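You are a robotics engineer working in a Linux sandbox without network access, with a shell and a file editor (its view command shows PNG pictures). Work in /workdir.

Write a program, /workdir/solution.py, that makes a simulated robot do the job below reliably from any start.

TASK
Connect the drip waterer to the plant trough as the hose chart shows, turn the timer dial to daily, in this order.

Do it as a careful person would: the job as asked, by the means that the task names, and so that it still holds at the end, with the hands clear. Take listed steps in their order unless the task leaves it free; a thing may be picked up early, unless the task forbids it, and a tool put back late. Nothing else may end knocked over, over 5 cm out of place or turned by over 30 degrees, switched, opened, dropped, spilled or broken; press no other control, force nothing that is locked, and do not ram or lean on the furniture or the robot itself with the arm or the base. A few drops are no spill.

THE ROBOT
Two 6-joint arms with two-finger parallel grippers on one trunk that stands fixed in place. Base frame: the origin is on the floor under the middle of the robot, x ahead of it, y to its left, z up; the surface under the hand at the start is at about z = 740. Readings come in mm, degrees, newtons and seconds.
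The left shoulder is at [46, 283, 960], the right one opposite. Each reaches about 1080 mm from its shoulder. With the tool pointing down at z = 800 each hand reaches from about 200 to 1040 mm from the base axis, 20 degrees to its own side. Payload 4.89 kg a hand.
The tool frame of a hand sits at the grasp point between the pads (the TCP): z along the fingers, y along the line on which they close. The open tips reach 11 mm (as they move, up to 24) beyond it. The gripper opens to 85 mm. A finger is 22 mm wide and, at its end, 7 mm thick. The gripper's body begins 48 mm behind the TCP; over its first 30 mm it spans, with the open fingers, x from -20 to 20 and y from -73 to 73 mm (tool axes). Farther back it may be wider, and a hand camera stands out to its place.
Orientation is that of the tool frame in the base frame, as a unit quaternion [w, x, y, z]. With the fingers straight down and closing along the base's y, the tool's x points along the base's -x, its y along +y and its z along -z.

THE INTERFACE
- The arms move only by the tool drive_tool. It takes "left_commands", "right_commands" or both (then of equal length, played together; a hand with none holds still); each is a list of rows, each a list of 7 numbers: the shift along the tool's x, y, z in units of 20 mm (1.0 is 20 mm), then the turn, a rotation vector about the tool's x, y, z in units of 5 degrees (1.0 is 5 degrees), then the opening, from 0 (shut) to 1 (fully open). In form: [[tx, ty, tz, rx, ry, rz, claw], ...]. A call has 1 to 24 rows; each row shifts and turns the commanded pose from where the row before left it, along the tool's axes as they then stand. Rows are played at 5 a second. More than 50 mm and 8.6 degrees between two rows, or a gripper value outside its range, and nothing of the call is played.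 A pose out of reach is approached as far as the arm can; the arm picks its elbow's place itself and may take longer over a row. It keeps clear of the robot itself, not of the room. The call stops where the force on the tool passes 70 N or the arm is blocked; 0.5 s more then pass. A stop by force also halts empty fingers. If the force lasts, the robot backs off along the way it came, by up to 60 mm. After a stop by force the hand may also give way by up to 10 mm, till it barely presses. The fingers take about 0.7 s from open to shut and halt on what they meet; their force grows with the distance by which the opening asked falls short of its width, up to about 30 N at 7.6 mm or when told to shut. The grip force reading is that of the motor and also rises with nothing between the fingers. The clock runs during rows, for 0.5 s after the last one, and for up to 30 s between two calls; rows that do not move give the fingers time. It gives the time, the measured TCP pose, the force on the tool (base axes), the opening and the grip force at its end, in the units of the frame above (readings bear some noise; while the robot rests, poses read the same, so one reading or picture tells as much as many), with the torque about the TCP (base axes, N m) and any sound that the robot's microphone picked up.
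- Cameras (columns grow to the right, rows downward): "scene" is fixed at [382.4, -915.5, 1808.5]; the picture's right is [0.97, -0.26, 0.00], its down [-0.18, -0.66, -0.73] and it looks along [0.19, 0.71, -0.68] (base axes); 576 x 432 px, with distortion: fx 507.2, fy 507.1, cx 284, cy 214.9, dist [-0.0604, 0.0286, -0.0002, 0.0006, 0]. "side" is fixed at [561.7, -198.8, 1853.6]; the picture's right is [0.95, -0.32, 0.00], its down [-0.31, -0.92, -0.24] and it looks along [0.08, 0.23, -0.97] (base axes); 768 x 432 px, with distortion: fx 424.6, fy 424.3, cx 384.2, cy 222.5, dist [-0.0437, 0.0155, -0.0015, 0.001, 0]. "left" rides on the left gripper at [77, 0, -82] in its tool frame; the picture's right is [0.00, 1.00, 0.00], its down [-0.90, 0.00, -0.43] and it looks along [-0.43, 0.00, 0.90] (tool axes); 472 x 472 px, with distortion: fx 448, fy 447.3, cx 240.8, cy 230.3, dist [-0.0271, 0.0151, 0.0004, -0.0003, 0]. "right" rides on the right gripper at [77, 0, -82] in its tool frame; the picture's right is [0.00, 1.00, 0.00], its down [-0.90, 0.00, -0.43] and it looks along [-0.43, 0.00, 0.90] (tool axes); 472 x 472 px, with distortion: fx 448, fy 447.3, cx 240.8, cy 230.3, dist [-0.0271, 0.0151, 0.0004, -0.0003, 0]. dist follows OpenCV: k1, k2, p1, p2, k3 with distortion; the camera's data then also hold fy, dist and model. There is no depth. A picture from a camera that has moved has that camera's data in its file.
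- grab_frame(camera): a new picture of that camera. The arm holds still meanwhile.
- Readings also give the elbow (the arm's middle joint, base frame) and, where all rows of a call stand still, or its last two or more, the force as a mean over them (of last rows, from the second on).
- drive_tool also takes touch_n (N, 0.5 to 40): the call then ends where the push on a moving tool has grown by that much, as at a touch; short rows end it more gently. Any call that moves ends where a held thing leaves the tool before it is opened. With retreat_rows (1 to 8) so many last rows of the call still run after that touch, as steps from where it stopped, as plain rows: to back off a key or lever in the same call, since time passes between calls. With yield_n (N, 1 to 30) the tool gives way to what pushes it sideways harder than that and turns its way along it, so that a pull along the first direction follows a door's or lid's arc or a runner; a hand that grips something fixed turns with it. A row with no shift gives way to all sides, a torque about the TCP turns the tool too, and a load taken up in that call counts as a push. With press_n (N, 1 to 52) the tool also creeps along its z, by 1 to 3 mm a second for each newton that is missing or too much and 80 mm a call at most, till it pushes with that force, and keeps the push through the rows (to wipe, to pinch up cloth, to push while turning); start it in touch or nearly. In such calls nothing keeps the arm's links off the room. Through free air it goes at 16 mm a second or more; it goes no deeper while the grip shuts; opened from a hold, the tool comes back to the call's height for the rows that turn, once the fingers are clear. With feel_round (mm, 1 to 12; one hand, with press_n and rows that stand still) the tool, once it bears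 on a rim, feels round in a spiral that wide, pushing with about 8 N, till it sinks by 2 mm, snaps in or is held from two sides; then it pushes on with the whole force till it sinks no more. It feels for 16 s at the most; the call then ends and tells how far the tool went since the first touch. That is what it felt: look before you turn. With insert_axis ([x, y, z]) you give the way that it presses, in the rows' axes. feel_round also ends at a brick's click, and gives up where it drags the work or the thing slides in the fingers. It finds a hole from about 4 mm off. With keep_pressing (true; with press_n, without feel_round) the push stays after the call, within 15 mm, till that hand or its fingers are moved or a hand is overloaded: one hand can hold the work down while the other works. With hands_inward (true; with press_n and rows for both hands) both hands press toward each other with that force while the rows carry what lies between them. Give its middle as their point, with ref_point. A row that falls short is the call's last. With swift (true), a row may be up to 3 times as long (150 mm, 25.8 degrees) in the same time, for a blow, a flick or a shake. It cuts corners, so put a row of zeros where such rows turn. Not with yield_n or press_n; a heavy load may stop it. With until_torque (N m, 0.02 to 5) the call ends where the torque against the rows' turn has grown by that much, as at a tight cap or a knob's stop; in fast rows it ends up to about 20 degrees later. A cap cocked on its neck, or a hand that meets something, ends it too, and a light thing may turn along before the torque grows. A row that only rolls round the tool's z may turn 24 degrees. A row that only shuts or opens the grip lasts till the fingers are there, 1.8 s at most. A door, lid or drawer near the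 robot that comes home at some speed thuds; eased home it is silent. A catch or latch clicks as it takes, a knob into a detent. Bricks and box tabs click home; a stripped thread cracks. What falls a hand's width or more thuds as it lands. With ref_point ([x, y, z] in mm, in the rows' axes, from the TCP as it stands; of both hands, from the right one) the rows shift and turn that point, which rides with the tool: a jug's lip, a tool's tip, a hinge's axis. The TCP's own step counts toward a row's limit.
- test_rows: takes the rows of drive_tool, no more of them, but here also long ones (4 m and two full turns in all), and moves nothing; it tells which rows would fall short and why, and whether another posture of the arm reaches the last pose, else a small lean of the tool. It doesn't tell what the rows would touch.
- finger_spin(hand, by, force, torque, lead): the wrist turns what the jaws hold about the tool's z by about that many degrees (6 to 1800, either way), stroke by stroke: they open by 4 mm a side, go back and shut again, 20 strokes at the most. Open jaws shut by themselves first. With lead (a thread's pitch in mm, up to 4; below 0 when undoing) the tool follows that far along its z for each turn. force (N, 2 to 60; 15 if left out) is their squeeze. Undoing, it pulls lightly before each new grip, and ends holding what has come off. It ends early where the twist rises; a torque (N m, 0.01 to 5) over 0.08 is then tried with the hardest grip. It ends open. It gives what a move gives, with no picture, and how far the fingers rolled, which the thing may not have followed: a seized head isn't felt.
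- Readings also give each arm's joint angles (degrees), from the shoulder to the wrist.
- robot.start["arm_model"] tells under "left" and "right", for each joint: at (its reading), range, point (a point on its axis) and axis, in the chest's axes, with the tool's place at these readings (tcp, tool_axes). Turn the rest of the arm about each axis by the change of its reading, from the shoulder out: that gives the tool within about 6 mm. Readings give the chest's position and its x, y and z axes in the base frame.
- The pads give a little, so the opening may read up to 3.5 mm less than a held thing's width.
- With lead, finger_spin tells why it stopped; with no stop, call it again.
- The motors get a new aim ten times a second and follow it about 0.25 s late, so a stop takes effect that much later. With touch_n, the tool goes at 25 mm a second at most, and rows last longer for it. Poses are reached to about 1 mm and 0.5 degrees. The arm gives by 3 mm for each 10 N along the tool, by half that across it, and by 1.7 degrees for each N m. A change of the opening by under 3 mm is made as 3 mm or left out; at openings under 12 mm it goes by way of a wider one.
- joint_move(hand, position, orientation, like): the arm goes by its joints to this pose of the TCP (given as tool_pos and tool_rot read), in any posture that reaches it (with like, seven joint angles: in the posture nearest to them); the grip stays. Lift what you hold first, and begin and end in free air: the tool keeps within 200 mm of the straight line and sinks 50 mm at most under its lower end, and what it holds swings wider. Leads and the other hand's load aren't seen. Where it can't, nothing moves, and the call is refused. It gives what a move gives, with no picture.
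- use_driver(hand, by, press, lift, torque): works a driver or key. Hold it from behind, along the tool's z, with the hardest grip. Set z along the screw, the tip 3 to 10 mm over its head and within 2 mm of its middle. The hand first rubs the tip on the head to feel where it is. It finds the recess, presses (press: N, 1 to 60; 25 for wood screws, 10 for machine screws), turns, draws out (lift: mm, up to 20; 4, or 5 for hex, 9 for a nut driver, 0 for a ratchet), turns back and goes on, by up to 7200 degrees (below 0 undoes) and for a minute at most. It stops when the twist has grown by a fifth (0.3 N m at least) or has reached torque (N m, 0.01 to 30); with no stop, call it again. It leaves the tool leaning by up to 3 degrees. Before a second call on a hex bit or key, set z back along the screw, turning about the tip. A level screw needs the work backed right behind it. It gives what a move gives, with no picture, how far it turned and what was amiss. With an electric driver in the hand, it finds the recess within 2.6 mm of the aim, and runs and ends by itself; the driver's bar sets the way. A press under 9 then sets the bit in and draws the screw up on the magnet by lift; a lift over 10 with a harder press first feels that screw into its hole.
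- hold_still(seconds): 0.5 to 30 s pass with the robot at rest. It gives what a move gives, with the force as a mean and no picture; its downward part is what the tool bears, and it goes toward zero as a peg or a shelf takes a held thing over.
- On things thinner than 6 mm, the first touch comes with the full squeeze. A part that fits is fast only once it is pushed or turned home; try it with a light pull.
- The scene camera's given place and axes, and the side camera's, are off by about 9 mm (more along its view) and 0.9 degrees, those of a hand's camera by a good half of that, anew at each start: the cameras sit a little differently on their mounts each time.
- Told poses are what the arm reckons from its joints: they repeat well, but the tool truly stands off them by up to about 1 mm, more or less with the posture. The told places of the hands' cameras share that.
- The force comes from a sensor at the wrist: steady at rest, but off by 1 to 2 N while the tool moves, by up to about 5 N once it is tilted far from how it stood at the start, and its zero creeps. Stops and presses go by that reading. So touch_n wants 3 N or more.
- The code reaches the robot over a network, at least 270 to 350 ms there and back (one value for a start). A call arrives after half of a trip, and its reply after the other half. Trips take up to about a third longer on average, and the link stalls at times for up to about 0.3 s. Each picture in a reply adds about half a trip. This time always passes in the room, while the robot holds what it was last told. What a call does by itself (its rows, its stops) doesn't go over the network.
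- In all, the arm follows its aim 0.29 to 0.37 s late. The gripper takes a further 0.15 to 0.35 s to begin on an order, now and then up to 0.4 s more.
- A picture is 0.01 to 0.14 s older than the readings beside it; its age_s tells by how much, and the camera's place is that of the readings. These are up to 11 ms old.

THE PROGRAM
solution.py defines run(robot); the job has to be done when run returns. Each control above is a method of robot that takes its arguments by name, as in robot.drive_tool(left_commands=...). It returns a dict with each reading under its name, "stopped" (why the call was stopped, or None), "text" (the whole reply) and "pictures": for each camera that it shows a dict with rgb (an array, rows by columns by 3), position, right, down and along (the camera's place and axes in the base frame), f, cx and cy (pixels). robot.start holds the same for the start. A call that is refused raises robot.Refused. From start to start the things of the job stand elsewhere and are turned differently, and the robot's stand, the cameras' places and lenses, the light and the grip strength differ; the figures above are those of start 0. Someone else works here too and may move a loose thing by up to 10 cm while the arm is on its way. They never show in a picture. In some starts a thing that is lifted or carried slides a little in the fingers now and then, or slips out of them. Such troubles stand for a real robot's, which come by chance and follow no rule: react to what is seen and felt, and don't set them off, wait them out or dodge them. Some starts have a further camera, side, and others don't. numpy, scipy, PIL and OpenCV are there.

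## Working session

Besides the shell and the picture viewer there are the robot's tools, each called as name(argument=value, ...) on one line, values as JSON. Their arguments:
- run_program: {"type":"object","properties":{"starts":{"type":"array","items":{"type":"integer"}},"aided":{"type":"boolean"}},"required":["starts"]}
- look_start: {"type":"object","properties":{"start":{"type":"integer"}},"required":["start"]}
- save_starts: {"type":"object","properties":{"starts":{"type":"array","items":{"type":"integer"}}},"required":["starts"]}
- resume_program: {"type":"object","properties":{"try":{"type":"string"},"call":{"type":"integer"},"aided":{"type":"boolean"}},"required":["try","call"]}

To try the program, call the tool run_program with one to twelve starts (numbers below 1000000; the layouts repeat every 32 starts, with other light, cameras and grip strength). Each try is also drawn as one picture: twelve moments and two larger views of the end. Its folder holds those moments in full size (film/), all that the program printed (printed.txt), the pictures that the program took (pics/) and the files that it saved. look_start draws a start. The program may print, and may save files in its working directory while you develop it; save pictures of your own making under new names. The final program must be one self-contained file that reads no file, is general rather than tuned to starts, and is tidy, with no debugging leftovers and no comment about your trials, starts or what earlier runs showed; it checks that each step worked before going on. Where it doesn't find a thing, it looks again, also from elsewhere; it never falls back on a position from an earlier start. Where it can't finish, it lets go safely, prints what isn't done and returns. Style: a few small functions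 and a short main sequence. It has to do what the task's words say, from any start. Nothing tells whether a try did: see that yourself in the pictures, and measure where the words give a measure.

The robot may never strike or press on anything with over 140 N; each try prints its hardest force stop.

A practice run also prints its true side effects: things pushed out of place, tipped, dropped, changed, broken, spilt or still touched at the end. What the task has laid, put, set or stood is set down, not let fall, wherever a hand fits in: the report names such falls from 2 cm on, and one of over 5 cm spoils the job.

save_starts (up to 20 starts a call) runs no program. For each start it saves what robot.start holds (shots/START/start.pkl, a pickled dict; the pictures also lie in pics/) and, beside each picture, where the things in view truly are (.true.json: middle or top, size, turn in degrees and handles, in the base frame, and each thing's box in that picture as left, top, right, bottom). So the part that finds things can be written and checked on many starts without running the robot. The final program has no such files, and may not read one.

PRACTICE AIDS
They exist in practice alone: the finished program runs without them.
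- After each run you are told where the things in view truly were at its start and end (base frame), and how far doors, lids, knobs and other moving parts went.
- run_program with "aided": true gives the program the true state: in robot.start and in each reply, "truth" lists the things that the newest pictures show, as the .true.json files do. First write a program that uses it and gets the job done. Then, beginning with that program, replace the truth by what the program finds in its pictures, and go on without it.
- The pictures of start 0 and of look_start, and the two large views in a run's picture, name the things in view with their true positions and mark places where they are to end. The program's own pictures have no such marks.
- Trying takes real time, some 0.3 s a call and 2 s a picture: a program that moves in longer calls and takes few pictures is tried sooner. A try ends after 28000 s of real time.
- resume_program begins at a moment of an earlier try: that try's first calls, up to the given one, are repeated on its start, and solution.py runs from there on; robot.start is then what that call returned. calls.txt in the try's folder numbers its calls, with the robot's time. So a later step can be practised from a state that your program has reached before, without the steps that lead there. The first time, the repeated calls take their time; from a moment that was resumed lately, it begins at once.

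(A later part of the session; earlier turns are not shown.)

run_program(starts=[2050,2051,2052,2056,2060,2061,2073,2074,2077,2064,2069,2078])

```text
start 2050: the program ran to its end; ended at 446 s after 196 calls; force stops 0; side effects: none; picture: runs/038_start2050/film.png
truly, at the start (base frame, mm): yellow hose middle [418.0, -316.0, 745.0]; yellow connector middle [439.0, -30.0, 747.0], turned -6.0 degrees; yellow connector middle [369.0, -599.0, 748.0], turned 88.0 degrees; red hose middle [354.0, -463.0, 744.0]; red connector middle [337.0, -175.0, 747.0], turned -4.0 degrees; red connector middle [375.0, -751.0, 747.0], turned -4.0 degrees; blue hose middle [377.0, -343.0, 744.0]; blue connector middle [346.0, -56.0, 747.0], turned -2.0 degrees; blue connector middle [420.0, -628.0, 747.0], turned -1.0 degrees; timer dial middle [551.0, -213.0, 879.0], turned to 0.0 degrees (shut 0.0, open 180.0); drip waterer middle [568.0, -235.0, 805.0], turned -80.0 degrees
truly, at the end (base frame, mm): yellow hose middle [400.0, -413.0, 757.0]; yellow connector middle [492.0, -186.0, 778.0], turned 131.0 degrees; yellow connector middle [508.0, -619.0, 778.0], turned 91.0 degrees; red hose middle [357.0, -343.0, 758.0]; red connector middle [503.0, -247.0, 778.0], turned -109.0 degrees; red connector middle [498.0, -429.0, 778.0], turned 51.0 degrees; blue hose middle [369.0, -437.0, 757.0]; blue connector middle [514.0, -308.0, 778.0], turned 102.0 degrees; blue connector middle [503.0, -524.0, 778.0], turned 97.0 degrees; timer dial middle [551.0, -213.0, 879.0], turned to 89.9 degrees (shut 0.0, open 180.0); drip waterer middle [568.0, -235.0, 805.0], turned -79.0 degrees; hose chart middle [791.0, -342.0, 873.0], turned -91.0 degrees; plant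 trough middle [570.0, -521.0, 815.0], turned -87.0 degrees
truly, parts that move: timer dial turns from 0 (shut) to 180 (open) degrees: 0 at the start, 0 to 89.9 on the way, 89.9 at the end; kit box lid flap turns from 90 (shut) to 0 (open) degrees: 0 at the start, 0 to 0 on the way, 0 at the end; kit box left lid wing turns from 90 (shut) to 0 (open) degrees: 0 at the start, 0 to 0 on the way, 0 at the end; kit box lid turns from 90 (shut) to 0 (open) degrees: 0 at the start, 0 to 0 on the way, 0 at the end; kit box right lid wing turns from 90 (shut) to 0 (open) degrees: 0 at the start, 0 to 0 on the way, 0 at the end
Done: the three hoses are connected and the timer is at daily.

start 2051: the program ran to its end; ended at 544 s after 234 calls; force stops 0; side effects: none; picture: runs/038_start2051/film.png
truly, at the start (base frame, mm): yellow hose middle [402.0, -383.0, 746.0]; yellow connector middle [318.0, -107.0, 748.0], turned 109.0 degrees; yellow connector middle [469.0, -664.0, 747.0], turned -4.0 degrees; red hose middle [333.0, -304.0, 744.0]; red connector middle [360.0, -17.0, 747.0], turned -13.0 degrees; red connector middle [314.0, -592.0, 747.0], turned -15.0 degrees; blue hose middle [406.0, -340.0, 744.0]; blue connector middle [419.0, -52.0, 747.0], turned -7.0 degrees; blue connector middle [394.0, -627.0, 747.0], turned -8.0 degrees; timer dial middle [533.0, -140.0, 879.0], turned to 0.0 degrees (shut 0.0, open 180.0)
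truly, at the end (base frame, mm): yellow hose middle [409.0, -361.0, 761.0]; yellow connector middle [471.0, -119.0, 778.0], turned 161.0 degrees; yellow connector middle [530.0, -565.0, 778.0], turned 96.0 degrees; red hose middle [352.0, -296.0, 758.0]; red connector middle [488.0, -178.0, 778.0], turned 138.0 degrees; red connector middle [499.0, -378.0, 778.0], turned 93.0 degrees; blue hose middle [376.0, -393.0, 756.0]; blue connector middle [505.0, -238.0, 778.0], turned 142.0 degrees; blue connector middle [514.0, -471.0, 778.0], turned 92.0 degrees; timer dial middle [533.0, -140.0, 879.0], turned to 89.8 degrees (shut 0.0, open 180.0); drip waterer middle [552.0, -160.0, 805.0], turned -74.0 degrees; hose chart middle [786.0, -331.0, 873.0], turned -93.0 degrees; plant trough middle [580.0, -460.0, 815.0], turned -81.0 degrees
truly, parts that move: timer dial turns from 0 (shut) to 180 (open) degrees: 0 at the start, 0 to 89.8 on the way, 89.8 at the end; kit box lid flap turns from 90 (shut) to 0 (open) degrees: 0 at the start, 0 to 0 on the way, 0 at the end; kit box left lid wing turns from 90 (shut) to 0 (open) degrees: 0 at the start, 0 to 0 on the way, 0 at the end; kit box lid turns from 90 (shut) to 0 (open) degrees: 0 at the start, 0 to 0 on the way, 0 at the end; kit box right lid wing turns from 90 (shut) to 0 (open) degrees: 0 at the start, 0 to 0 on the way, 0 at the end; kit box left back ear turns from 90 (shut) to 0 (open) degrees: 0 at the start, 0 to 0 on the way, 0 at the end; kit box right back ear turns from 90 (shut) to 0 (open) degrees: 0 at the start, 0 to 0 on the way, 0 at the end
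Done: the three hoses are connected and the timer is at daily.

start 2052: the program ran to its end; ended at 464 s after 207 calls; force stops 0; side effects: none; picture: runs/038_start2052/film.png
truly, at the start (base frame, mm): yellow hose middle [468.0, -358.0, 745.0]; yellow connector middle [403.0, -77.0, 747.0], turned 4.0 degrees; yellow connector middle [553.0, -634.0, 748.0], turned 112.0 degrees; red hose middle [328.0, -334.0, 744.0]; red connector middle [346.0, -46.0, 747.0], turned -8.0 degrees; red connector middle [311.0, -622.0, 747.0], turned -11.0 degrees; blue hose middle [513.0, -432.0, 744.0]; blue connector middle [514.0, -142.0, 747.0], turned -11.0 degrees; blue connector middle [508.0, -720.0, 747.0], turned -21.0 degrees; timer dial middle [622.0, -182.0, 879.0], turned to 0.0 degrees (shut 0.0, open 180.0); drip waterer middle [636.0, -205.0, 805.0], turned -86.0 degrees
truly, at the end (base frame, mm): yellow hose middle [466.0, -370.0, 761.0]; yellow connector middle [565.0, -148.0, 778.0], turned 153.0 degrees; yellow connector middle [563.0, -590.0, 778.0], turned -80.0 degrees; red hose middle [431.0, -308.0, 759.0]; red connector middle [570.0, -210.0, 778.0], turned 133.0 degrees; red connector middle [581.0, -401.0, 778.0], turned 72.0 degrees; blue hose middle [434.0, -398.0, 756.0]; blue connector middle [575.0, -272.0, 778.0], turned -126.0 degrees; blue connector middle [572.0, -496.0, 778.0], turned -53.0 degrees; timer dial middle [622.0, -182.0, 879.0], turned to 90.1 degrees (shut 0.0, open 180.0); drip waterer middle [636.0, -205.0, 805.0], turned -86.0 degrees; plant trough middle [639.0, -502.0, 815.0], turned -95.0 degrees; hose chart middle [839.0, -471.0, 873.0], turned -92.0 degrees
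truly, parts that move: timer dial turns from 0 (shut) to 180 (open) degrees: 0 at the start, 0 to 90.1 on the way, 90.1 at the end; kit box lid flap turns from 90 (shut) to 0 (open) degrees: 0 at the start, 0 to 0 on the way, 0 at the end; kit box left lid wing turns from 90 (shut) to 0 (open) degrees: 0 at the start, 0 to 0 on the way, 0 at the end; kit box right lid wing turns from 90 (shut) to 0 (open) degrees: 0 at the start, 0 to 0 on the way, 0 at the end; kit box lid turns from 90 (shut) to 0 (open) degrees: 0 at the start, 0 to 0 on the way, 0 at the end
Done: the three hoses are connected and the timer is at daily.

start 2056: the program ran to its end; ended at 475 s after 220 calls; force stops 0; side effects: none; picture: runs/038_start2056/film.png
truly, at the start (base frame, mm): yellow hose middle [476.0, -297.0, 744.0]; yellow connector middle [516.0, -12.0, 747.0], turned -13.0 degrees; yellow connector middle [440.0, -582.0, 747.0], turned -10.0 degrees; red hose middle [345.0, -351.0, 744.0]; red connector middle [336.0, -63.0, 747.0], turned -3.0 degrees; red connector middle [354.0, -640.0, 747.0], turned -5.0 degrees; blue hose middle [495.0, -448.0, 746.0]; blue connector middle [442.0, -164.0, 748.0], turned 104.0 degrees; blue connector middle [527.0, -734.0, 747.0], turned -126.0 degrees; timer dial middle [611.0, -192.0, 879.0], turned to 0.0 degrees (shut 0.0, open 180.0)
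truly, at the end (base frame, mm): yellow hose middle [423.0, -407.0, 759.0]; yellow connector middle [546.0, -185.0, 778.0], turned -173.0 degrees; yellow connector middle [516.0, -600.0, 778.0], turned -13.0 degrees; red hose middle [400.0, -330.0, 759.0]; red connector middle [576.0, -239.0, 778.0], turned 145.0 degrees; red connector middle [502.0, -410.0, 778.0], turned 37.0 degrees; blue hose middle [420.0, -418.0, 757.0]; blue connector middle [605.0, -294.0, 778.0], turned 119.0 degrees; blue connector middle [509.0, -505.0, 778.0], turned 94.0 degrees; timer dial middle [611.0, -192.0, 879.0], turned to 89.7 degrees (shut 0.0, open 180.0); drip waterer middle [634.0, -207.0, 805.0], turned -61.0 degrees; hose chart middle [846.0, -400.0, 873.0], turned -90.0 degrees; plant trough middle [575.0, -500.0, 815.0], turned -86.0 degrees
truly, parts that move: timer dial turns from 0 (shut) to 180 (open) degrees: 0 at the start, 0 to 89.7 on the way, 89.7 at the end; kit box lid flap turns from 90 (shut) to 0 (open) degrees: 0 at the start, 0 to 0 on the way, 0 at the end; kit box left lid wing turns from 90 (shut) to 0 (open) degrees: 0 at the start, 0 to 0 on the way, 0 at the end; kit box lid turns from 90 (shut) to 0 (open) degrees: 0 at the start, 0 to 0 on the way, 0 at the end; kit box right lid wing turns from 90 (shut) to 0 (open) degrees: 0 at the start, 0 to 0 on the way, 0 at the end; kit box right back ear turns from 90 (shut) to 0 (open) degrees: 0 at the start, 0 to 0 on the way, 0 at the end
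Done: the three hoses are connected and the timer is at daily.

start 2060: the program ran to its end; ended at 1079 s after 525 calls; force stops 0; side effects: none; picture: runs/038_start2060/film.png
truly, at the start (base frame, mm): yellow hose middle [395.0, -320.0, 744.0]; yellow connector middle [405.0, -37.0, 747.0], turned -18.0 degrees; yellow connector middle [477.0, -588.0, 748.0], turned 122.0 degrees; red hose middle [328.0, -417.0, 744.0]; red connector middle [337.0, -129.0, 747.0], turned -5.0 degrees; red connector middle [324.0, -706.0, 747.0], turned -5.0 degrees; blue hose middle [446.0, -391.0, 744.0]; blue connector middle [429.0, -103.0, 747.0], turned -4.0 degrees; blue connector middle [463.0, -679.0, 747.0], turned -8.0 degrees; timer dial middle [539.0, -186.0, 879.0], turned to 0.0 degrees (shut 0.0, open 180.0)
truly, at the end (base frame, mm): yellow hose middle [399.0, -388.0, 770.0]; yellow connector middle [483.0, -154.0, 778.0], turned -93.0 degrees; yellow connector middle [500.0, -608.0, 778.0], turned 96.0 degrees; red hose middle [348.0, -329.0, 757.0]; red connector middle [488.0, -215.0, 778.0], turned -152.0 degrees; red connector middle [493.0, -419.0, 778.0], turned -35.0 degrees; blue hose middle [355.0, -404.0, 756.0]; blue connector middle [493.0, -276.0, 778.0], turned 133.0 degrees; blue connector middle [497.0, -514.0, 778.0], turned 28.0 degrees; timer dial middle [539.0, -186.0, 879.0], turned to 90.0 degrees (shut 0.0, open 180.0); drip waterer middle [554.0, -209.0, 805.0], turned -85.0 degrees; plant trough middle [563.0, -511.0, 815.0], turned -88.0 degrees; hose chart middle [797.0, -470.0, 873.0], turned -91.0 degrees
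truly, parts that move: timer dial turns from 0 (shut) to 180 (open) degrees: 0 at the start, 0 to 90 on the way, 90 at the end; kit box lid flap turns from 90 (shut) to 0 (open) degrees: 0 at the start, 0 to 0 on the way, 0 at the end; kit box left lid wing turns from 90 (shut) to 0 (open) degrees: 0 at the start, 0 to 0 on the way, 0 at the end; kit box lid turns from 90 (shut) to 0 (open) degrees: 0 at the start, 0 to 0 on the way, 0 at the end; kit box right lid wing turns from 90 (shut) to 0 (open) degrees: 0 at the start, 0 to 0 on the way, 0 at the end
Trying again: the blue hose does not lie free where it was seen.
Trying again: the fingers came down on something.
Trying again: the fingers came down on something.
Trying again: the fingers came down on something.
Trying again: the fingers came down on something.
Trying again: the fingers came down on something.
Trying again: the fingers came down on something.
Trying again: the fingers came down on something.
Done: the three hoses are connected and the timer is at daily.

start 2061: the program ran to its end; ended at 485 s after 222 calls; force stops 0; side effects: none; picture: runs/038_start2061/film.png
truly, at the start (base frame, mm): yellow hose middle [456.0, -602.0, 746.0]; yellow connector middle [405.0, -320.0, 747.0], turned -5.0 degrees; yellow connector middle [505.0, -884.0, 747.0], turned -171.0 degrees; red hose middle [357.0, -441.0, 744.0]; red connector middle [381.0, -153.0, 747.0], turned -9.0 degrees; red connector middle [334.0, -728.0, 747.0], turned -12.0 degrees; blue hose middle [476.0, -521.0, 745.0]; blue connector middle [446.0, -234.0, 747.0], turned -167.0 degrees; blue connector middle [521.0, -805.0, 748.0], turned 33.0 degrees; timer dial middle [561.0, -339.0, 879.0],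 turned to 0.0 degrees (shut 0.0, open 180.0); drip waterer middle [572.0, -364.0, 805.0], turned -95.0 degrees
truly, at the end (base frame, mm): yellow hose middle [427.0, -519.0, 758.0]; yellow connector middle [511.0, -297.0, 778.0], turned -152.0 degrees; yellow connector middle [523.0, -743.0, 778.0], turned 67.0 degrees; red hose middle [378.0, -453.0, 759.0]; red connector middle [505.0, -358.0, 778.0], turned -123.0 degrees; red connector middle [536.0, -554.0, 778.0], turned 68.0 degrees; blue hose middle [375.0, -528.0, 756.0]; blue connector middle [500.0, -419.0, 778.0], turned 124.0 degrees; blue connector middle [530.0, -648.0, 778.0], turned -66.0 degrees; timer dial middle [561.0, -339.0, 879.0], turned to 90.5 degrees (shut 0.0, open 180.0); drip waterer middle [572.0, -364.0, 805.0], turned -95.0 degrees; plant trough middle [596.0, -653.0, 815.0], turned -94.0 degrees; hose chart middle [831.0, -622.0, 873.0], turned -91.0 degrees
truly, parts that move: timer dial turns from 0 (shut) to 180 (open) degrees: 0 at the start, 0 to 90.5 on the way, 90.5 at the end; kit box lid flap turns from 90 (shut) to 0 (open) degrees: 0 at the start, 0 to 0 on the way, 0 at the end
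Done: the three hoses are connected and the timer is at daily.

start 2073: the program ran to its end; ended at 491 s after 235 calls; force stops 0; side effects: none; picture: runs/038_start2073/film.png
truly, at the start (base frame, mm): yellow hose middle [430.0, -302.0, 744.0]; yellow connector middle [472.0, -16.0, 747.0], turned -19.0 degrees; yellow connector middle [389.0, -587.0, 747.0], turned -16.0 degrees; red hose middle [386.0, -361.0, 744.0]; red connector middle [431.0, -76.0, 747.0], turned -13.0 degrees; red connector middle [342.0, -646.0, 747.0], turned -16.0 degrees; blue hose middle [480.0, -449.0, 744.0]; blue connector middle [481.0, -161.0, 747.0], turned -12.0 degrees; blue connector middle [489.0, -737.0, 747.0], turned -9.0 degrees; timer dial middle [603.0, -207.0, 879.0], turned to 0.0 degrees (shut 0.0, open 180.0)
truly, at the end (base frame, mm): yellow hose middle [422.0, -389.0, 759.0]; yellow connector middle [546.0, -174.0, 778.0], turned 133.0 degrees; yellow connector middle [498.0, -604.0, 778.0], turned -43.0 degrees; red hose middle [384.0, -311.0, 758.0]; red connector middle [552.0, -235.0, 778.0], turned -108.0 degrees; red connector middle [502.0, -414.0, 778.0], turned 60.0 degrees; blue hose middle [387.0, -409.0, 756.0]; blue connector middle [557.0, -297.0, 778.0], turned 97.0 degrees; blue connector middle [500.0, -509.0, 778.0], turned 90.0 degrees; timer dial middle [603.0, -207.0, 879.0], turned to 90.1 degrees (shut 0.0, open 180.0); drip waterer middle [618.0, -229.0, 805.0], turned -85.0 degrees; hose chart middle [797.0, -375.0, 873.0], turned -89.0 degrees; plant trough middle [566.0, -511.0, 815.0], turned -91.0 degrees
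truly, parts that move: timer dial turns from 0 (shut) to 180 (open) degrees: 0 at the start, 0 to 90.1 on the way, 90.1 at the end; kit box lid flap turns from 90 (shut) to 0 (open) degrees: 0 at the start, 0 to 0 on the way, 0 at the end; kit box left lid wing turns from 90 (shut) to 0 (open) degrees: 0 at the start, 0 to 0 on the way, 0 at the end; kit box lid turns from 90 (shut) to 0 (open) degrees: 0 at the start, 0 to 0 on the way, 0 at the end; kit box right lid wing turns from 90 (shut) to 0 (open) degrees: 0 at the start, 0 to 0 on the way, 0 at the end; kit box back wall turns from 90 (shut) to 0 (open) degrees: -0 at the start, -0 to -0 on the way, -0 at the end
Done: the three hoses are connected and the timer is at daily.

start 2074: the program ran to its end; ended at 733 s after 298 calls; force stops 0; side effects: none; picture: runs/038_start2074/film.png
truly, at the start (base frame, mm): yellow hose middle [406.0, -538.0, 744.0]; yellow connector middle [432.0, -251.0, 747.0], turned -11.0 degrees; yellow connector middle [381.0, -825.0, 747.0], turned -12.0 degrees; red hose middle [327.0, -415.0, 744.0]; red connector middle [348.0, -128.0, 747.0], turned -9.0 degrees; red connector middle [307.0, -703.0, 747.0], turned -11.0 degrees; blue hose middle [471.0, -386.0, 744.0]; blue connector middle [474.0, -97.0, 747.0], turned -7.0 degrees; blue connector middle [468.0, -674.0, 747.0], turned -10.0 degrees; timer dial middle [536.0, -266.0, 879.0], turned to 0.0 degrees (shut 0.0, open 180.0); drip waterer middle [550.0, -290.0, 805.0], turned -89.0 degrees
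truly, at the end (base frame, mm): yellow hose middle [394.0, -442.0, 757.0]; yellow connector middle [482.0, -230.0, 778.0], turned -159.0 degrees; yellow connector middle [509.0, -652.0, 778.0], turned -94.0 degrees; red hose middle [375.0, -422.0, 759.0]; red connector middle [483.0, -292.0, 778.0], turned 149.0 degrees; red connector middle [536.0, -464.0, 778.0], turned 82.0 degrees; blue hose middle [364.0, -454.0, 758.0]; blue connector middle [485.0, -353.0, 778.0], turned -107.0 degrees; blue connector middle [523.0, -558.0, 778.0], turned 94.0 degrees; timer dial middle [536.0, -266.0, 879.0], turned to 89.6 degrees (shut 0.0, open 180.0); drip waterer middle [550.0, -290.0, 805.0], turned -89.0 degrees; hose chart middle [790.0, -444.0, 873.0], turned -89.0 degrees; plant trough middle [589.0, -567.0, 815.0], turned -98.0 degrees
truly, parts that move: timer dial turns from 0 (shut) to 180 (open) degrees: 0 at the start, 0 to 89.6 on the way, 89.6 at the end; kit box lid flap turns from 90 (shut) to 0 (open) degrees: 0 at the start, 0 to 0 on the way, 0 at the end; kit box left lid wing turns from 90 (shut) to 0 (open) degrees: 0 at the start, 0 to 0 on the way, 0 at the end; kit box lid turns from 90 (shut) to 0 (open) degrees: 0 at the start, 0 to 0 on the way, 0 at the end; kit box right lid wing turns from 90 (shut) to 0 (open) degrees: 0 at the start, 0 to 0 on the way, 0 at the end
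Trying again: stopped in row 6 (right hand): the force on the tool changed by as much as was asked; the commanded pose now lies on the row's line, as far along as the tool got.
Trying again: stopped in row 6 (right hand): the force on the tool changed by as much as was asked; the commanded pose now lies on the row's line, as far along as the tool got.
Done: the three hoses are connected and the timer is at daily.

start 2077: the program ran to its end; ended at 657 s after 273 calls; force stops 0; side effects: none; picture: runs/038_start2077/film.png
truly, at the start (base frame, mm): yellow hose middle [284.0, -380.0, 745.0]; yellow connector middle [358.0, -102.0, 747.0], turned -17.0 degrees; yellow connector middle [248.0, -665.0, 747.0], turned -126.0 degrees; red hose middle [309.0, -344.0, 744.0]; red connector middle [276.0, -59.0, 747.0], turned -2.0 degrees; red connector middle [324.0, -631.0, 747.0], turned -10.0 degrees; blue hose middle [437.0, -394.0, 744.0]; blue connector middle [447.0, -105.0, 747.0], turned -8.0 degrees; blue connector middle [427.0, -682.0, 747.0], turned -11.0 degrees; timer dial middle [558.0, -133.0, 879.0], turned to 0.0 degrees (shut 0.0, open 180.0); drip waterer middle [581.0, -147.0, 805.0], turned -59.0 degrees; plant trough middle [530.0, -448.0, 815.0], turned -94.0 degrees
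truly, at the end (base frame, mm): yellow hose middle [363.0, -341.0, 759.0]; yellow connector middle [493.0, -128.0, 778.0], turned -88.0 degrees; yellow connector middle [458.0, -537.0, 778.0], turned -2.0 degrees; red hose middle [357.0, -267.0, 759.0]; red connector middle [525.0, -181.0, 778.0], turned -75.0 degrees; red connector middle [471.0, -348.0, 778.0], turned 38.0 degrees; blue hose middle [374.0, -359.0, 757.0]; blue connector middle [557.0, -234.0, 778.0], turned 122.0 degrees; blue connector middle [464.0, -443.0, 778.0], turned 87.0 degrees; timer dial middle [558.0, -133.0, 879.0], turned to 89.9 degrees (shut 0.0, open 180.0); drip waterer middle [582.0, -147.0, 805.0], turned -59.0 degrees; hose chart middle [796.0, -350.0, 873.0], turned -90.0 degrees; plant trough middle [532.0, -448.0, 815.0], turned -94.0 degrees
truly, parts that move: timer dial turns from 0 (shut) to 180 (open) degrees: 0 at the start, 0 to 89.9 on the way, 89.9 at the end; kit box lid flap turns from 90 (shut) to 0 (open) degrees: 0 at the start, 0 to 0 on the way, 0 at the end; kit box left lid wing turns from 90 (shut) to 0 (open) degrees: 0 at the start, 0 to 0 on the way, 0 at the end; kit box lid turns from 90 (shut) to 0 (open) degrees: 0 at the start, 0 to 0 on the way, 0 at the end; kit box right lid wing turns from 90 (shut) to 0 (open) degrees: 0 at the start, 0 to 0 on the way, 0 at the end; kit box back wall turns from 90 (shut) to 0 (open) degrees: -0 at the start, -0 to -0 on the way, -0 at the end
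Done: the three hoses are connected and the timer is at daily.

start 2064: the program ran to its end; ended at 453 s after 201 calls; force stops 0; side effects: none; picture: runs/038_start2064/film.png
truly, at the start (base frame, mm): yellow hose middle [472.0, 35.0, 744.0]; yellow connector middle [437.0, 321.0, 747.0], turned 1.0 degrees; yellow connector middle [507.0, -251.0, 747.0], turned 0.0 degrees; red hose middle [389.0, 26.0, 744.0]; red connector middle [392.0, 315.0, 747.0], turned -5.0 degrees; red connector middle [385.0, -262.0, 747.0], turned -8.0 degrees; blue hose middle [568.0, -33.0, 744.0]; blue connector middle [548.0, 254.0, 747.0], turned -2.0 degrees; blue connector middle [590.0, -321.0, 747.0], turned -5.0 degrees; timer dial middle [715.0, 163.0, 879.0], turned to 0.0 degrees (shut 0.0, open 180.0)
truly, at the end (base frame, mm): yellow hose middle [544.0, -36.0, 757.0]; yellow connector middle [652.0, 182.0, 778.0], turned -89.0 degrees; yellow connector middle [655.0, -236.0, 778.0], turned 70.0 degrees; red hose middle [582.0, -6.0, 765.0]; red connector middle [672.0, 124.0, 778.0], turned -147.0 degrees; red connector middle [671.0, -48.0, 778.0], turned 100.0 degrees; blue hose middle [534.0, -49.0, 759.0]; blue connector middle [692.0, 65.0, 778.0], turned 109.0 degrees; blue connector middle [663.0, -142.0, 778.0], turned 90.0 degrees; timer dial middle [715.0, 163.0, 879.0], turned to 90.1 degrees (shut 0.0, open 180.0); drip waterer middle [735.0, 145.0, 805.0], turned -71.0 degrees; hose chart middle [938.0, -55.0, 873.0], turned -92.0 degrees; plant trough middle [729.0, -148.0, 815.0], turned -95.0 degrees
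truly, parts that move: timer dial turns from 0 (shut) to 180 (open) degrees: 0 at the start, 0 to 90.2 on the way, 90.1 at the end; kit box lid flap turns from 90 (shut) to 0 (open) degrees: 0 at the start, 0 to 0 on the way, 0 at the end; kit box left lid wing turns from 90 (shut) to 0 (open) degrees: 0 at the start, 0 to 0 on the way, 0 at the end; kit box lid turns from 90 (shut) to 0 (open) degrees: 0 at the start, 0 to 0 on the way, 0 at the end; kit box right lid wing turns from 90 (shut) to 0 (open) degrees: 0 at the start, 0 to 0 on the way, 0 at the end
Done: the three hoses are connected and the timer is at daily.

start 2069: the program ran to its end; ended at 533 s after 237 calls; force stops 0; side effects: none; picture: runs/038_start2069/film.png
truly, at the start (base frame, mm): yellow hose middle [619.0, -12.0, 744.0]; yellow connector middle [414.0, 191.0, 747.0], turned 39.0 degrees; yellow connector middle [823.0, -216.0, 747.0], turned 38.0 degrees; red hose middle [525.0, -47.0, 744.0]; red connector middle [326.0, 162.0, 747.0], turned 39.0 degrees; red connector middle [724.0, -256.0, 747.0], turned 37.0 degrees; blue hose middle [721.0, -59.0, 744.0]; blue connector middle [540.0, 165.0, 747.0], turned 33.0 degrees; blue connector middle [902.0, -284.0, 747.0], turned 29.0 degrees; timer dial middle [623.0, 226.0, 879.0], turned to 0.0 degrees (shut 0.0, open 180.0); drip waterer middle [650.0, 227.0, 805.0], turned -25.0 degrees
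truly, at the end (base frame, mm): yellow hose middle [666.0, -29.0, 759.0]; yellow connector middle [566.0, 194.0, 778.0], turned -131.0 degrees; yellow connector middle [896.0, -84.0, 778.0], turned 112.0 degrees; red hose middle [604.0, 2.0, 759.0]; red connector middle [622.0, 168.0, 778.0], turned 177.0 degrees; red connector middle [771.0, 58.0, 778.0], turned 92.0 degrees; blue hose middle [696.0, -60.0, 757.0]; blue connector middle [679.0, 142.0, 778.0], turned -148.0 degrees; blue connector middle [834.0, -13.0, 778.0], turned -53.0 degrees; timer dial middle [623.0, 226.0, 879.0], turned to 89.3 degrees (shut 0.0, open 180.0); drip waterer middle [650.0, 228.0, 805.0], turned -25.0 degrees; hose chart middle [950.0, 226.0, 873.0], turned -46.0 degrees; plant trough middle [884.0, 31.0, 815.0], turned -49.0 degrees
truly, parts that move: timer dial turns from 0 (shut) to 180 (open) degrees: 0 at the start, 0 to 89.3 on the way, 89.3 at the end; kit box lid flap turns from 90 (shut) to 0 (open) degrees: 0 at the start, 0 to 0 on the way, 0 at the end; kit box left lid wing turns from 90 (shut) to 0 (open) degrees: 0 at the start, 0 to 0 on the way, 0 at the end; kit box lid turns from 90 (shut) to 0 (open) degrees: 0 at the start, 0 to 0 on the way, 0 at the end; kit box right lid wing turns from 90 (shut) to 0 (open) degrees: 0 at the start, 0 to 0 on the way, 0 at the end; kit box back wall turns from 90 (shut) to 0 (open) degrees: -0 at the start, -0 to -0 on the way, -0 at the end
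Done: the three hoses are connected and the timer is at daily.

start 2078: the program ran to its end; ended at 493 s after 221 calls; force stops 0; side effects: none; picture: runs/038_start2078/film.png
truly, at the start (base frame, mm): yellow hose middle [532.0, -9.0, 744.0]; yellow connector middle [330.0, 197.0, 747.0], turned 36.0 degrees; yellow connector middle [735.0, -215.0, 747.0], turned 35.0 degrees; red hose middle [680.0, -109.0, 744.0]; red connector middle [464.0, 82.0, 747.0], turned 42.0 degrees; red connector middle [896.0, -302.0, 747.0], turned 40.0 degrees; blue hose middle [696.0, 19.0, 744.0]; blue connector middle [509.0, 239.0, 747.0], turned 34.0 degrees; blue connector middle [884.0, -200.0, 747.0], turned 31.0 degrees; timer dial middle [648.0, 243.0, 879.0], turned to 0.0 degrees (shut 0.0, open 180.0)
truly, at the end (base frame, mm): yellow hose middle [685.0, -3.0, 760.0]; yellow connector middle [587.0, 220.0, 778.0], turned -130.0 degrees; yellow connector middle [912.0, -68.0, 778.0], turned 131.0 degrees; red hose middle [610.0, 20.0, 758.0]; red connector middle [638.0, 186.0, 778.0], turned -154.0 degrees; red connector middle [777.0, 66.0, 778.0], turned -28.0 degrees; blue hose middle [696.0, -46.0, 756.0]; blue connector middle [689.0, 151.0, 778.0], turned -110.0 degrees; blue connector middle [845.0, -1.0, 778.0], turned -48.0 degrees; timer dial middle [648.0, 243.0, 879.0], turned to 90.1 degrees (shut 0.0, open 180.0); drip waterer middle [675.0, 240.0, 805.0], turned -34.0 degrees; hose chart middle [921.0, 301.0, 873.0], turned -43.0 degrees; plant trough middle [892.0, 46.0, 815.0], turned -45.0 degrees
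truly, parts that move: timer dial turns from 0 (shut) to 180 (open) degrees: 0 at the start, 0 to 90.1 on the way, 90.1 at the end; kit box lid flap turns from 90 (shut) to 0 (open) degrees: 0 at the start, 0 to 0 on the way, 0 at the end; kit box left lid wing turns from 90 (shut) to 0 (open) degrees: 0 at the start, 0 to 0 on the way, 0 at the end; kit box lid turns from 90 (shut) to 0 (open) degrees: 0 at the start, 0 to 0 on the way, 0 at the end; kit box right lid wing turns from 90 (shut) to 0 (open) degrees: 0 at the start, 0 to 0 on the way, 0 at the end
Done: the three hoses are connected and the timer is at daily.
```

```bash
cd /workdir && grep -E "SHIFT|PLUG|Trying|close hose|close look|pinch|^SURVEY|high:" runs/038_start2060/log.txt | cut -c1-125 | awk '/^SURVEY/{n++; printf "%s %s ", $2, $NF; next} {printf "%s%s", $0, (/Trying/||/pinch/||/high:/)?"\n":" |"}' | sed 's/  */ /g' | cut -c1-250 | sed -n 4,60p; cat runs/038*/log.txt | grep release | awk '{print $2}' | sort -n | tr '\n' ' ' | cut -c1-400; cat runs/038*/log.txt | grep release | sort -k2 -n | tail -3
```

```text
waterer 224.6 PLUG blue left goal [-90. -62. 51.] [15. 0.] | close look [ 0.9 0.7 0. -0.8 0. 0. ] room 100.0 | pinch: touched -0.8
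waterer 294.2 trough 299.4 PLUG red right goal [-90. 95. 51.] [15. -0.] | close look [-0.8 0.7 0. 0.8 0. 0. ] room 100.0 | pinch: touched -0.0
trough 362.2 SHIFT blue right [ 375. -446. 740. -79. 0. 0.] 244 0 bundled [ 373. -386. 740. -109. 0. 0.] end [ 476. -66 | close hose [-1.9 0. 0. 0. 0. 0. ] 3.0 -11.9 23.5 |Trying again: the blue hose does not lie free where it was seen.
trough 395.7 SHIFT blue right [ 408. -510. 740. 135. 0. 0.] 172 0 bundled [ 328. -512. 740. 120. 0. 0.] end [ 476. -66 | close hose [-0.7 -1.3 0. 0. 0. 0. ] 1.0 -11.9 21.9 | pinch: touched -2.0
trough 443.5 SHIFT yellow right [ 390. -606. 740. -53. 0. 0.] 0 0 high [ 342. -608. 740. -53. 0. 0.] end [ 390. -606. | close hose [-0.8 0.4 0. 0. 0. 0. ] 0.0 -9.9 55.6 | high: got to 6.6
trough 481.7 PLUG yellow right goal [-90. -95. 51.] [15. -0.] | close look [-1.3 0.5 0. 0.4 0. 0. ] room 17.6 | pinch: touched 17.4
Trying again: the fingers came down on something.
trough 504.6 PLUG yellow right goal [-58. -95. 38.] [15. -0.] | close look [-1.4 0.6 0. 0.4 0. 0. ] room 17.6 | pinch: touched 19.5
Trying again: the fingers came down on something.
trough 528.3 SHIFT yellow right [ 342. -613. 740. -64. 0. 0.] 0 0 [ 403. -531. 740. -64. 0. 0.] end [ 342. -613. -64 | close hose [-0.4 0.5 0. 0. 0. 0. ] -1.0 18.6 99.0 | pinch: touched 0.2
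trough 570.6 PLUG blue right goal [-90. 0. 51.] [15. -0.] | close look [-0.8 0.5 0. 0.4 0. 0. ] room 100.0 | pinch: touched -0.2
trough 619.0 SHIFT yellow right [ 326. -447. 745. 111. 25. 0.] 112 0 [ 307. -368. 745. 111. 25. 0.] end [ 400. -532. - | close hose [-0.9 -1.5 0. 0. 0. 0. ] 1.0 12.3 65.1 | pinch: touched 0.0
trough 715.5 PLUG yellow right goal [-90. -95. 51.] [ 9. -0.] | close look [-0.8 0.3 0. 0.9 0. 0. ] room 7.4 | pinch: touched 19.5
Trying again: the fingers came down on something.
trough 740.0 PLUG yellow right goal [-90. -95. 51.] [ 9. -0.] | close look [-0.5 0.2 0. 0.8 0. 0. ] room 7.4 | pinch: touched 20.9
Trying again: the fingers came down on something.
trough 762.1 SHIFT yellow right [ 367. -462. 740. -42. 0. 0.] 0 0 [ 396. -361. 740. -42. 0. 0.] end [ 367. -462. -42 | close hose [-0.5 0.5 0. 0. 0. 0. ] 0.0 10.3 33.4 | pinch: touched -0.2
trough 802.6 PLUG yellow right goal [-90. -95. 51.] [15. -0.] | close look [-0.5 -0.3 0. 2.6 0. 0. ] room 51.3 | pinch: touched 8.6
Trying again: the fingers came down on something.
trough 825.6 PLUG yellow right goal [-58. -95. 38.] [15. -0.] | close look [-0.5 -0.6 0. 2.7 0. 0. ] room 51.1 | pinch: touched 10.6
Trying again: the fingers came down on something.
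trough 848.5 SHIFT yellow right [ 397. -363. 740. -24. 0. 0.] 0 0 [ 365. -344. 740. -24. 0. 0.] end [ 397. -363. -24 | close hose [-0.5 0.1 0. 0. 0. 0. ] 2.0 46.9 35.7 | pinch: touched 0.0
trough 885.9 SHIFT yellow right [ 358. -346. 740. 5. 0. 0.] 0 0 [ 342. -326. 740. 5. 0. 0.] end [ 358. -346. 5 | close hose [ 0.6 -0.2 0. 0. 0. 0. ] -22.0 22.8 68.9 | pinch: touched 9.6
Trying again: the fingers came down on something.
trough 918.1 SHIFT yellow left [ 354. -371. 740. -30. 0. 0.] 0 0 [ 401. -369. 740. -30. 0. 0.] end [ 354. -371. -30. | close hose [-0.6 -0.4 0. 0. 0. 0. ] 2.0 26.6 68.2 | pinch: touched -1.0
trough 968.8 PLUG yellow right goal [-90. -95. 51.] [15. -0.] | close look [-1.5 -0.5 0. 1.2 0. 0. ] room 41.6 | pinch: touched -0.0
trough 1033.3 waterer 1036.4 
-1.7 -0.3 0.4 0.6 0.8 1.0 1.3 1.4 1.5 2.0 2.1 2.1 2.2 2.2 2.3 2.5 2.8 3.2 3.4 5.9 8.5 12.7 13.0 13.2 13.5 13.5 13.6 14.0 14.2 14.2 14.7 14.9 15.2 15.3 15.5 15.9 16.1 16.2 16.3 16.3 16.3 16.5 16.7 16.8 16.8 16.9 16.9 17.0 17.1 17.1 17.1 17.2 17.3 17.5 17.5 17.7 17.7 17.8 18.1 18.2 18.2 18.3 18.3 18.3 18.5 18.7 18.7 19.1 19.3 19.8 20.0 20.3 
   release 19.8 [-4.7  1.2  0.1]
   release 20.0 [-4.7  1.5 -0.9]
   release 20.3 [-3.7 -1.6 -0.9]
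```

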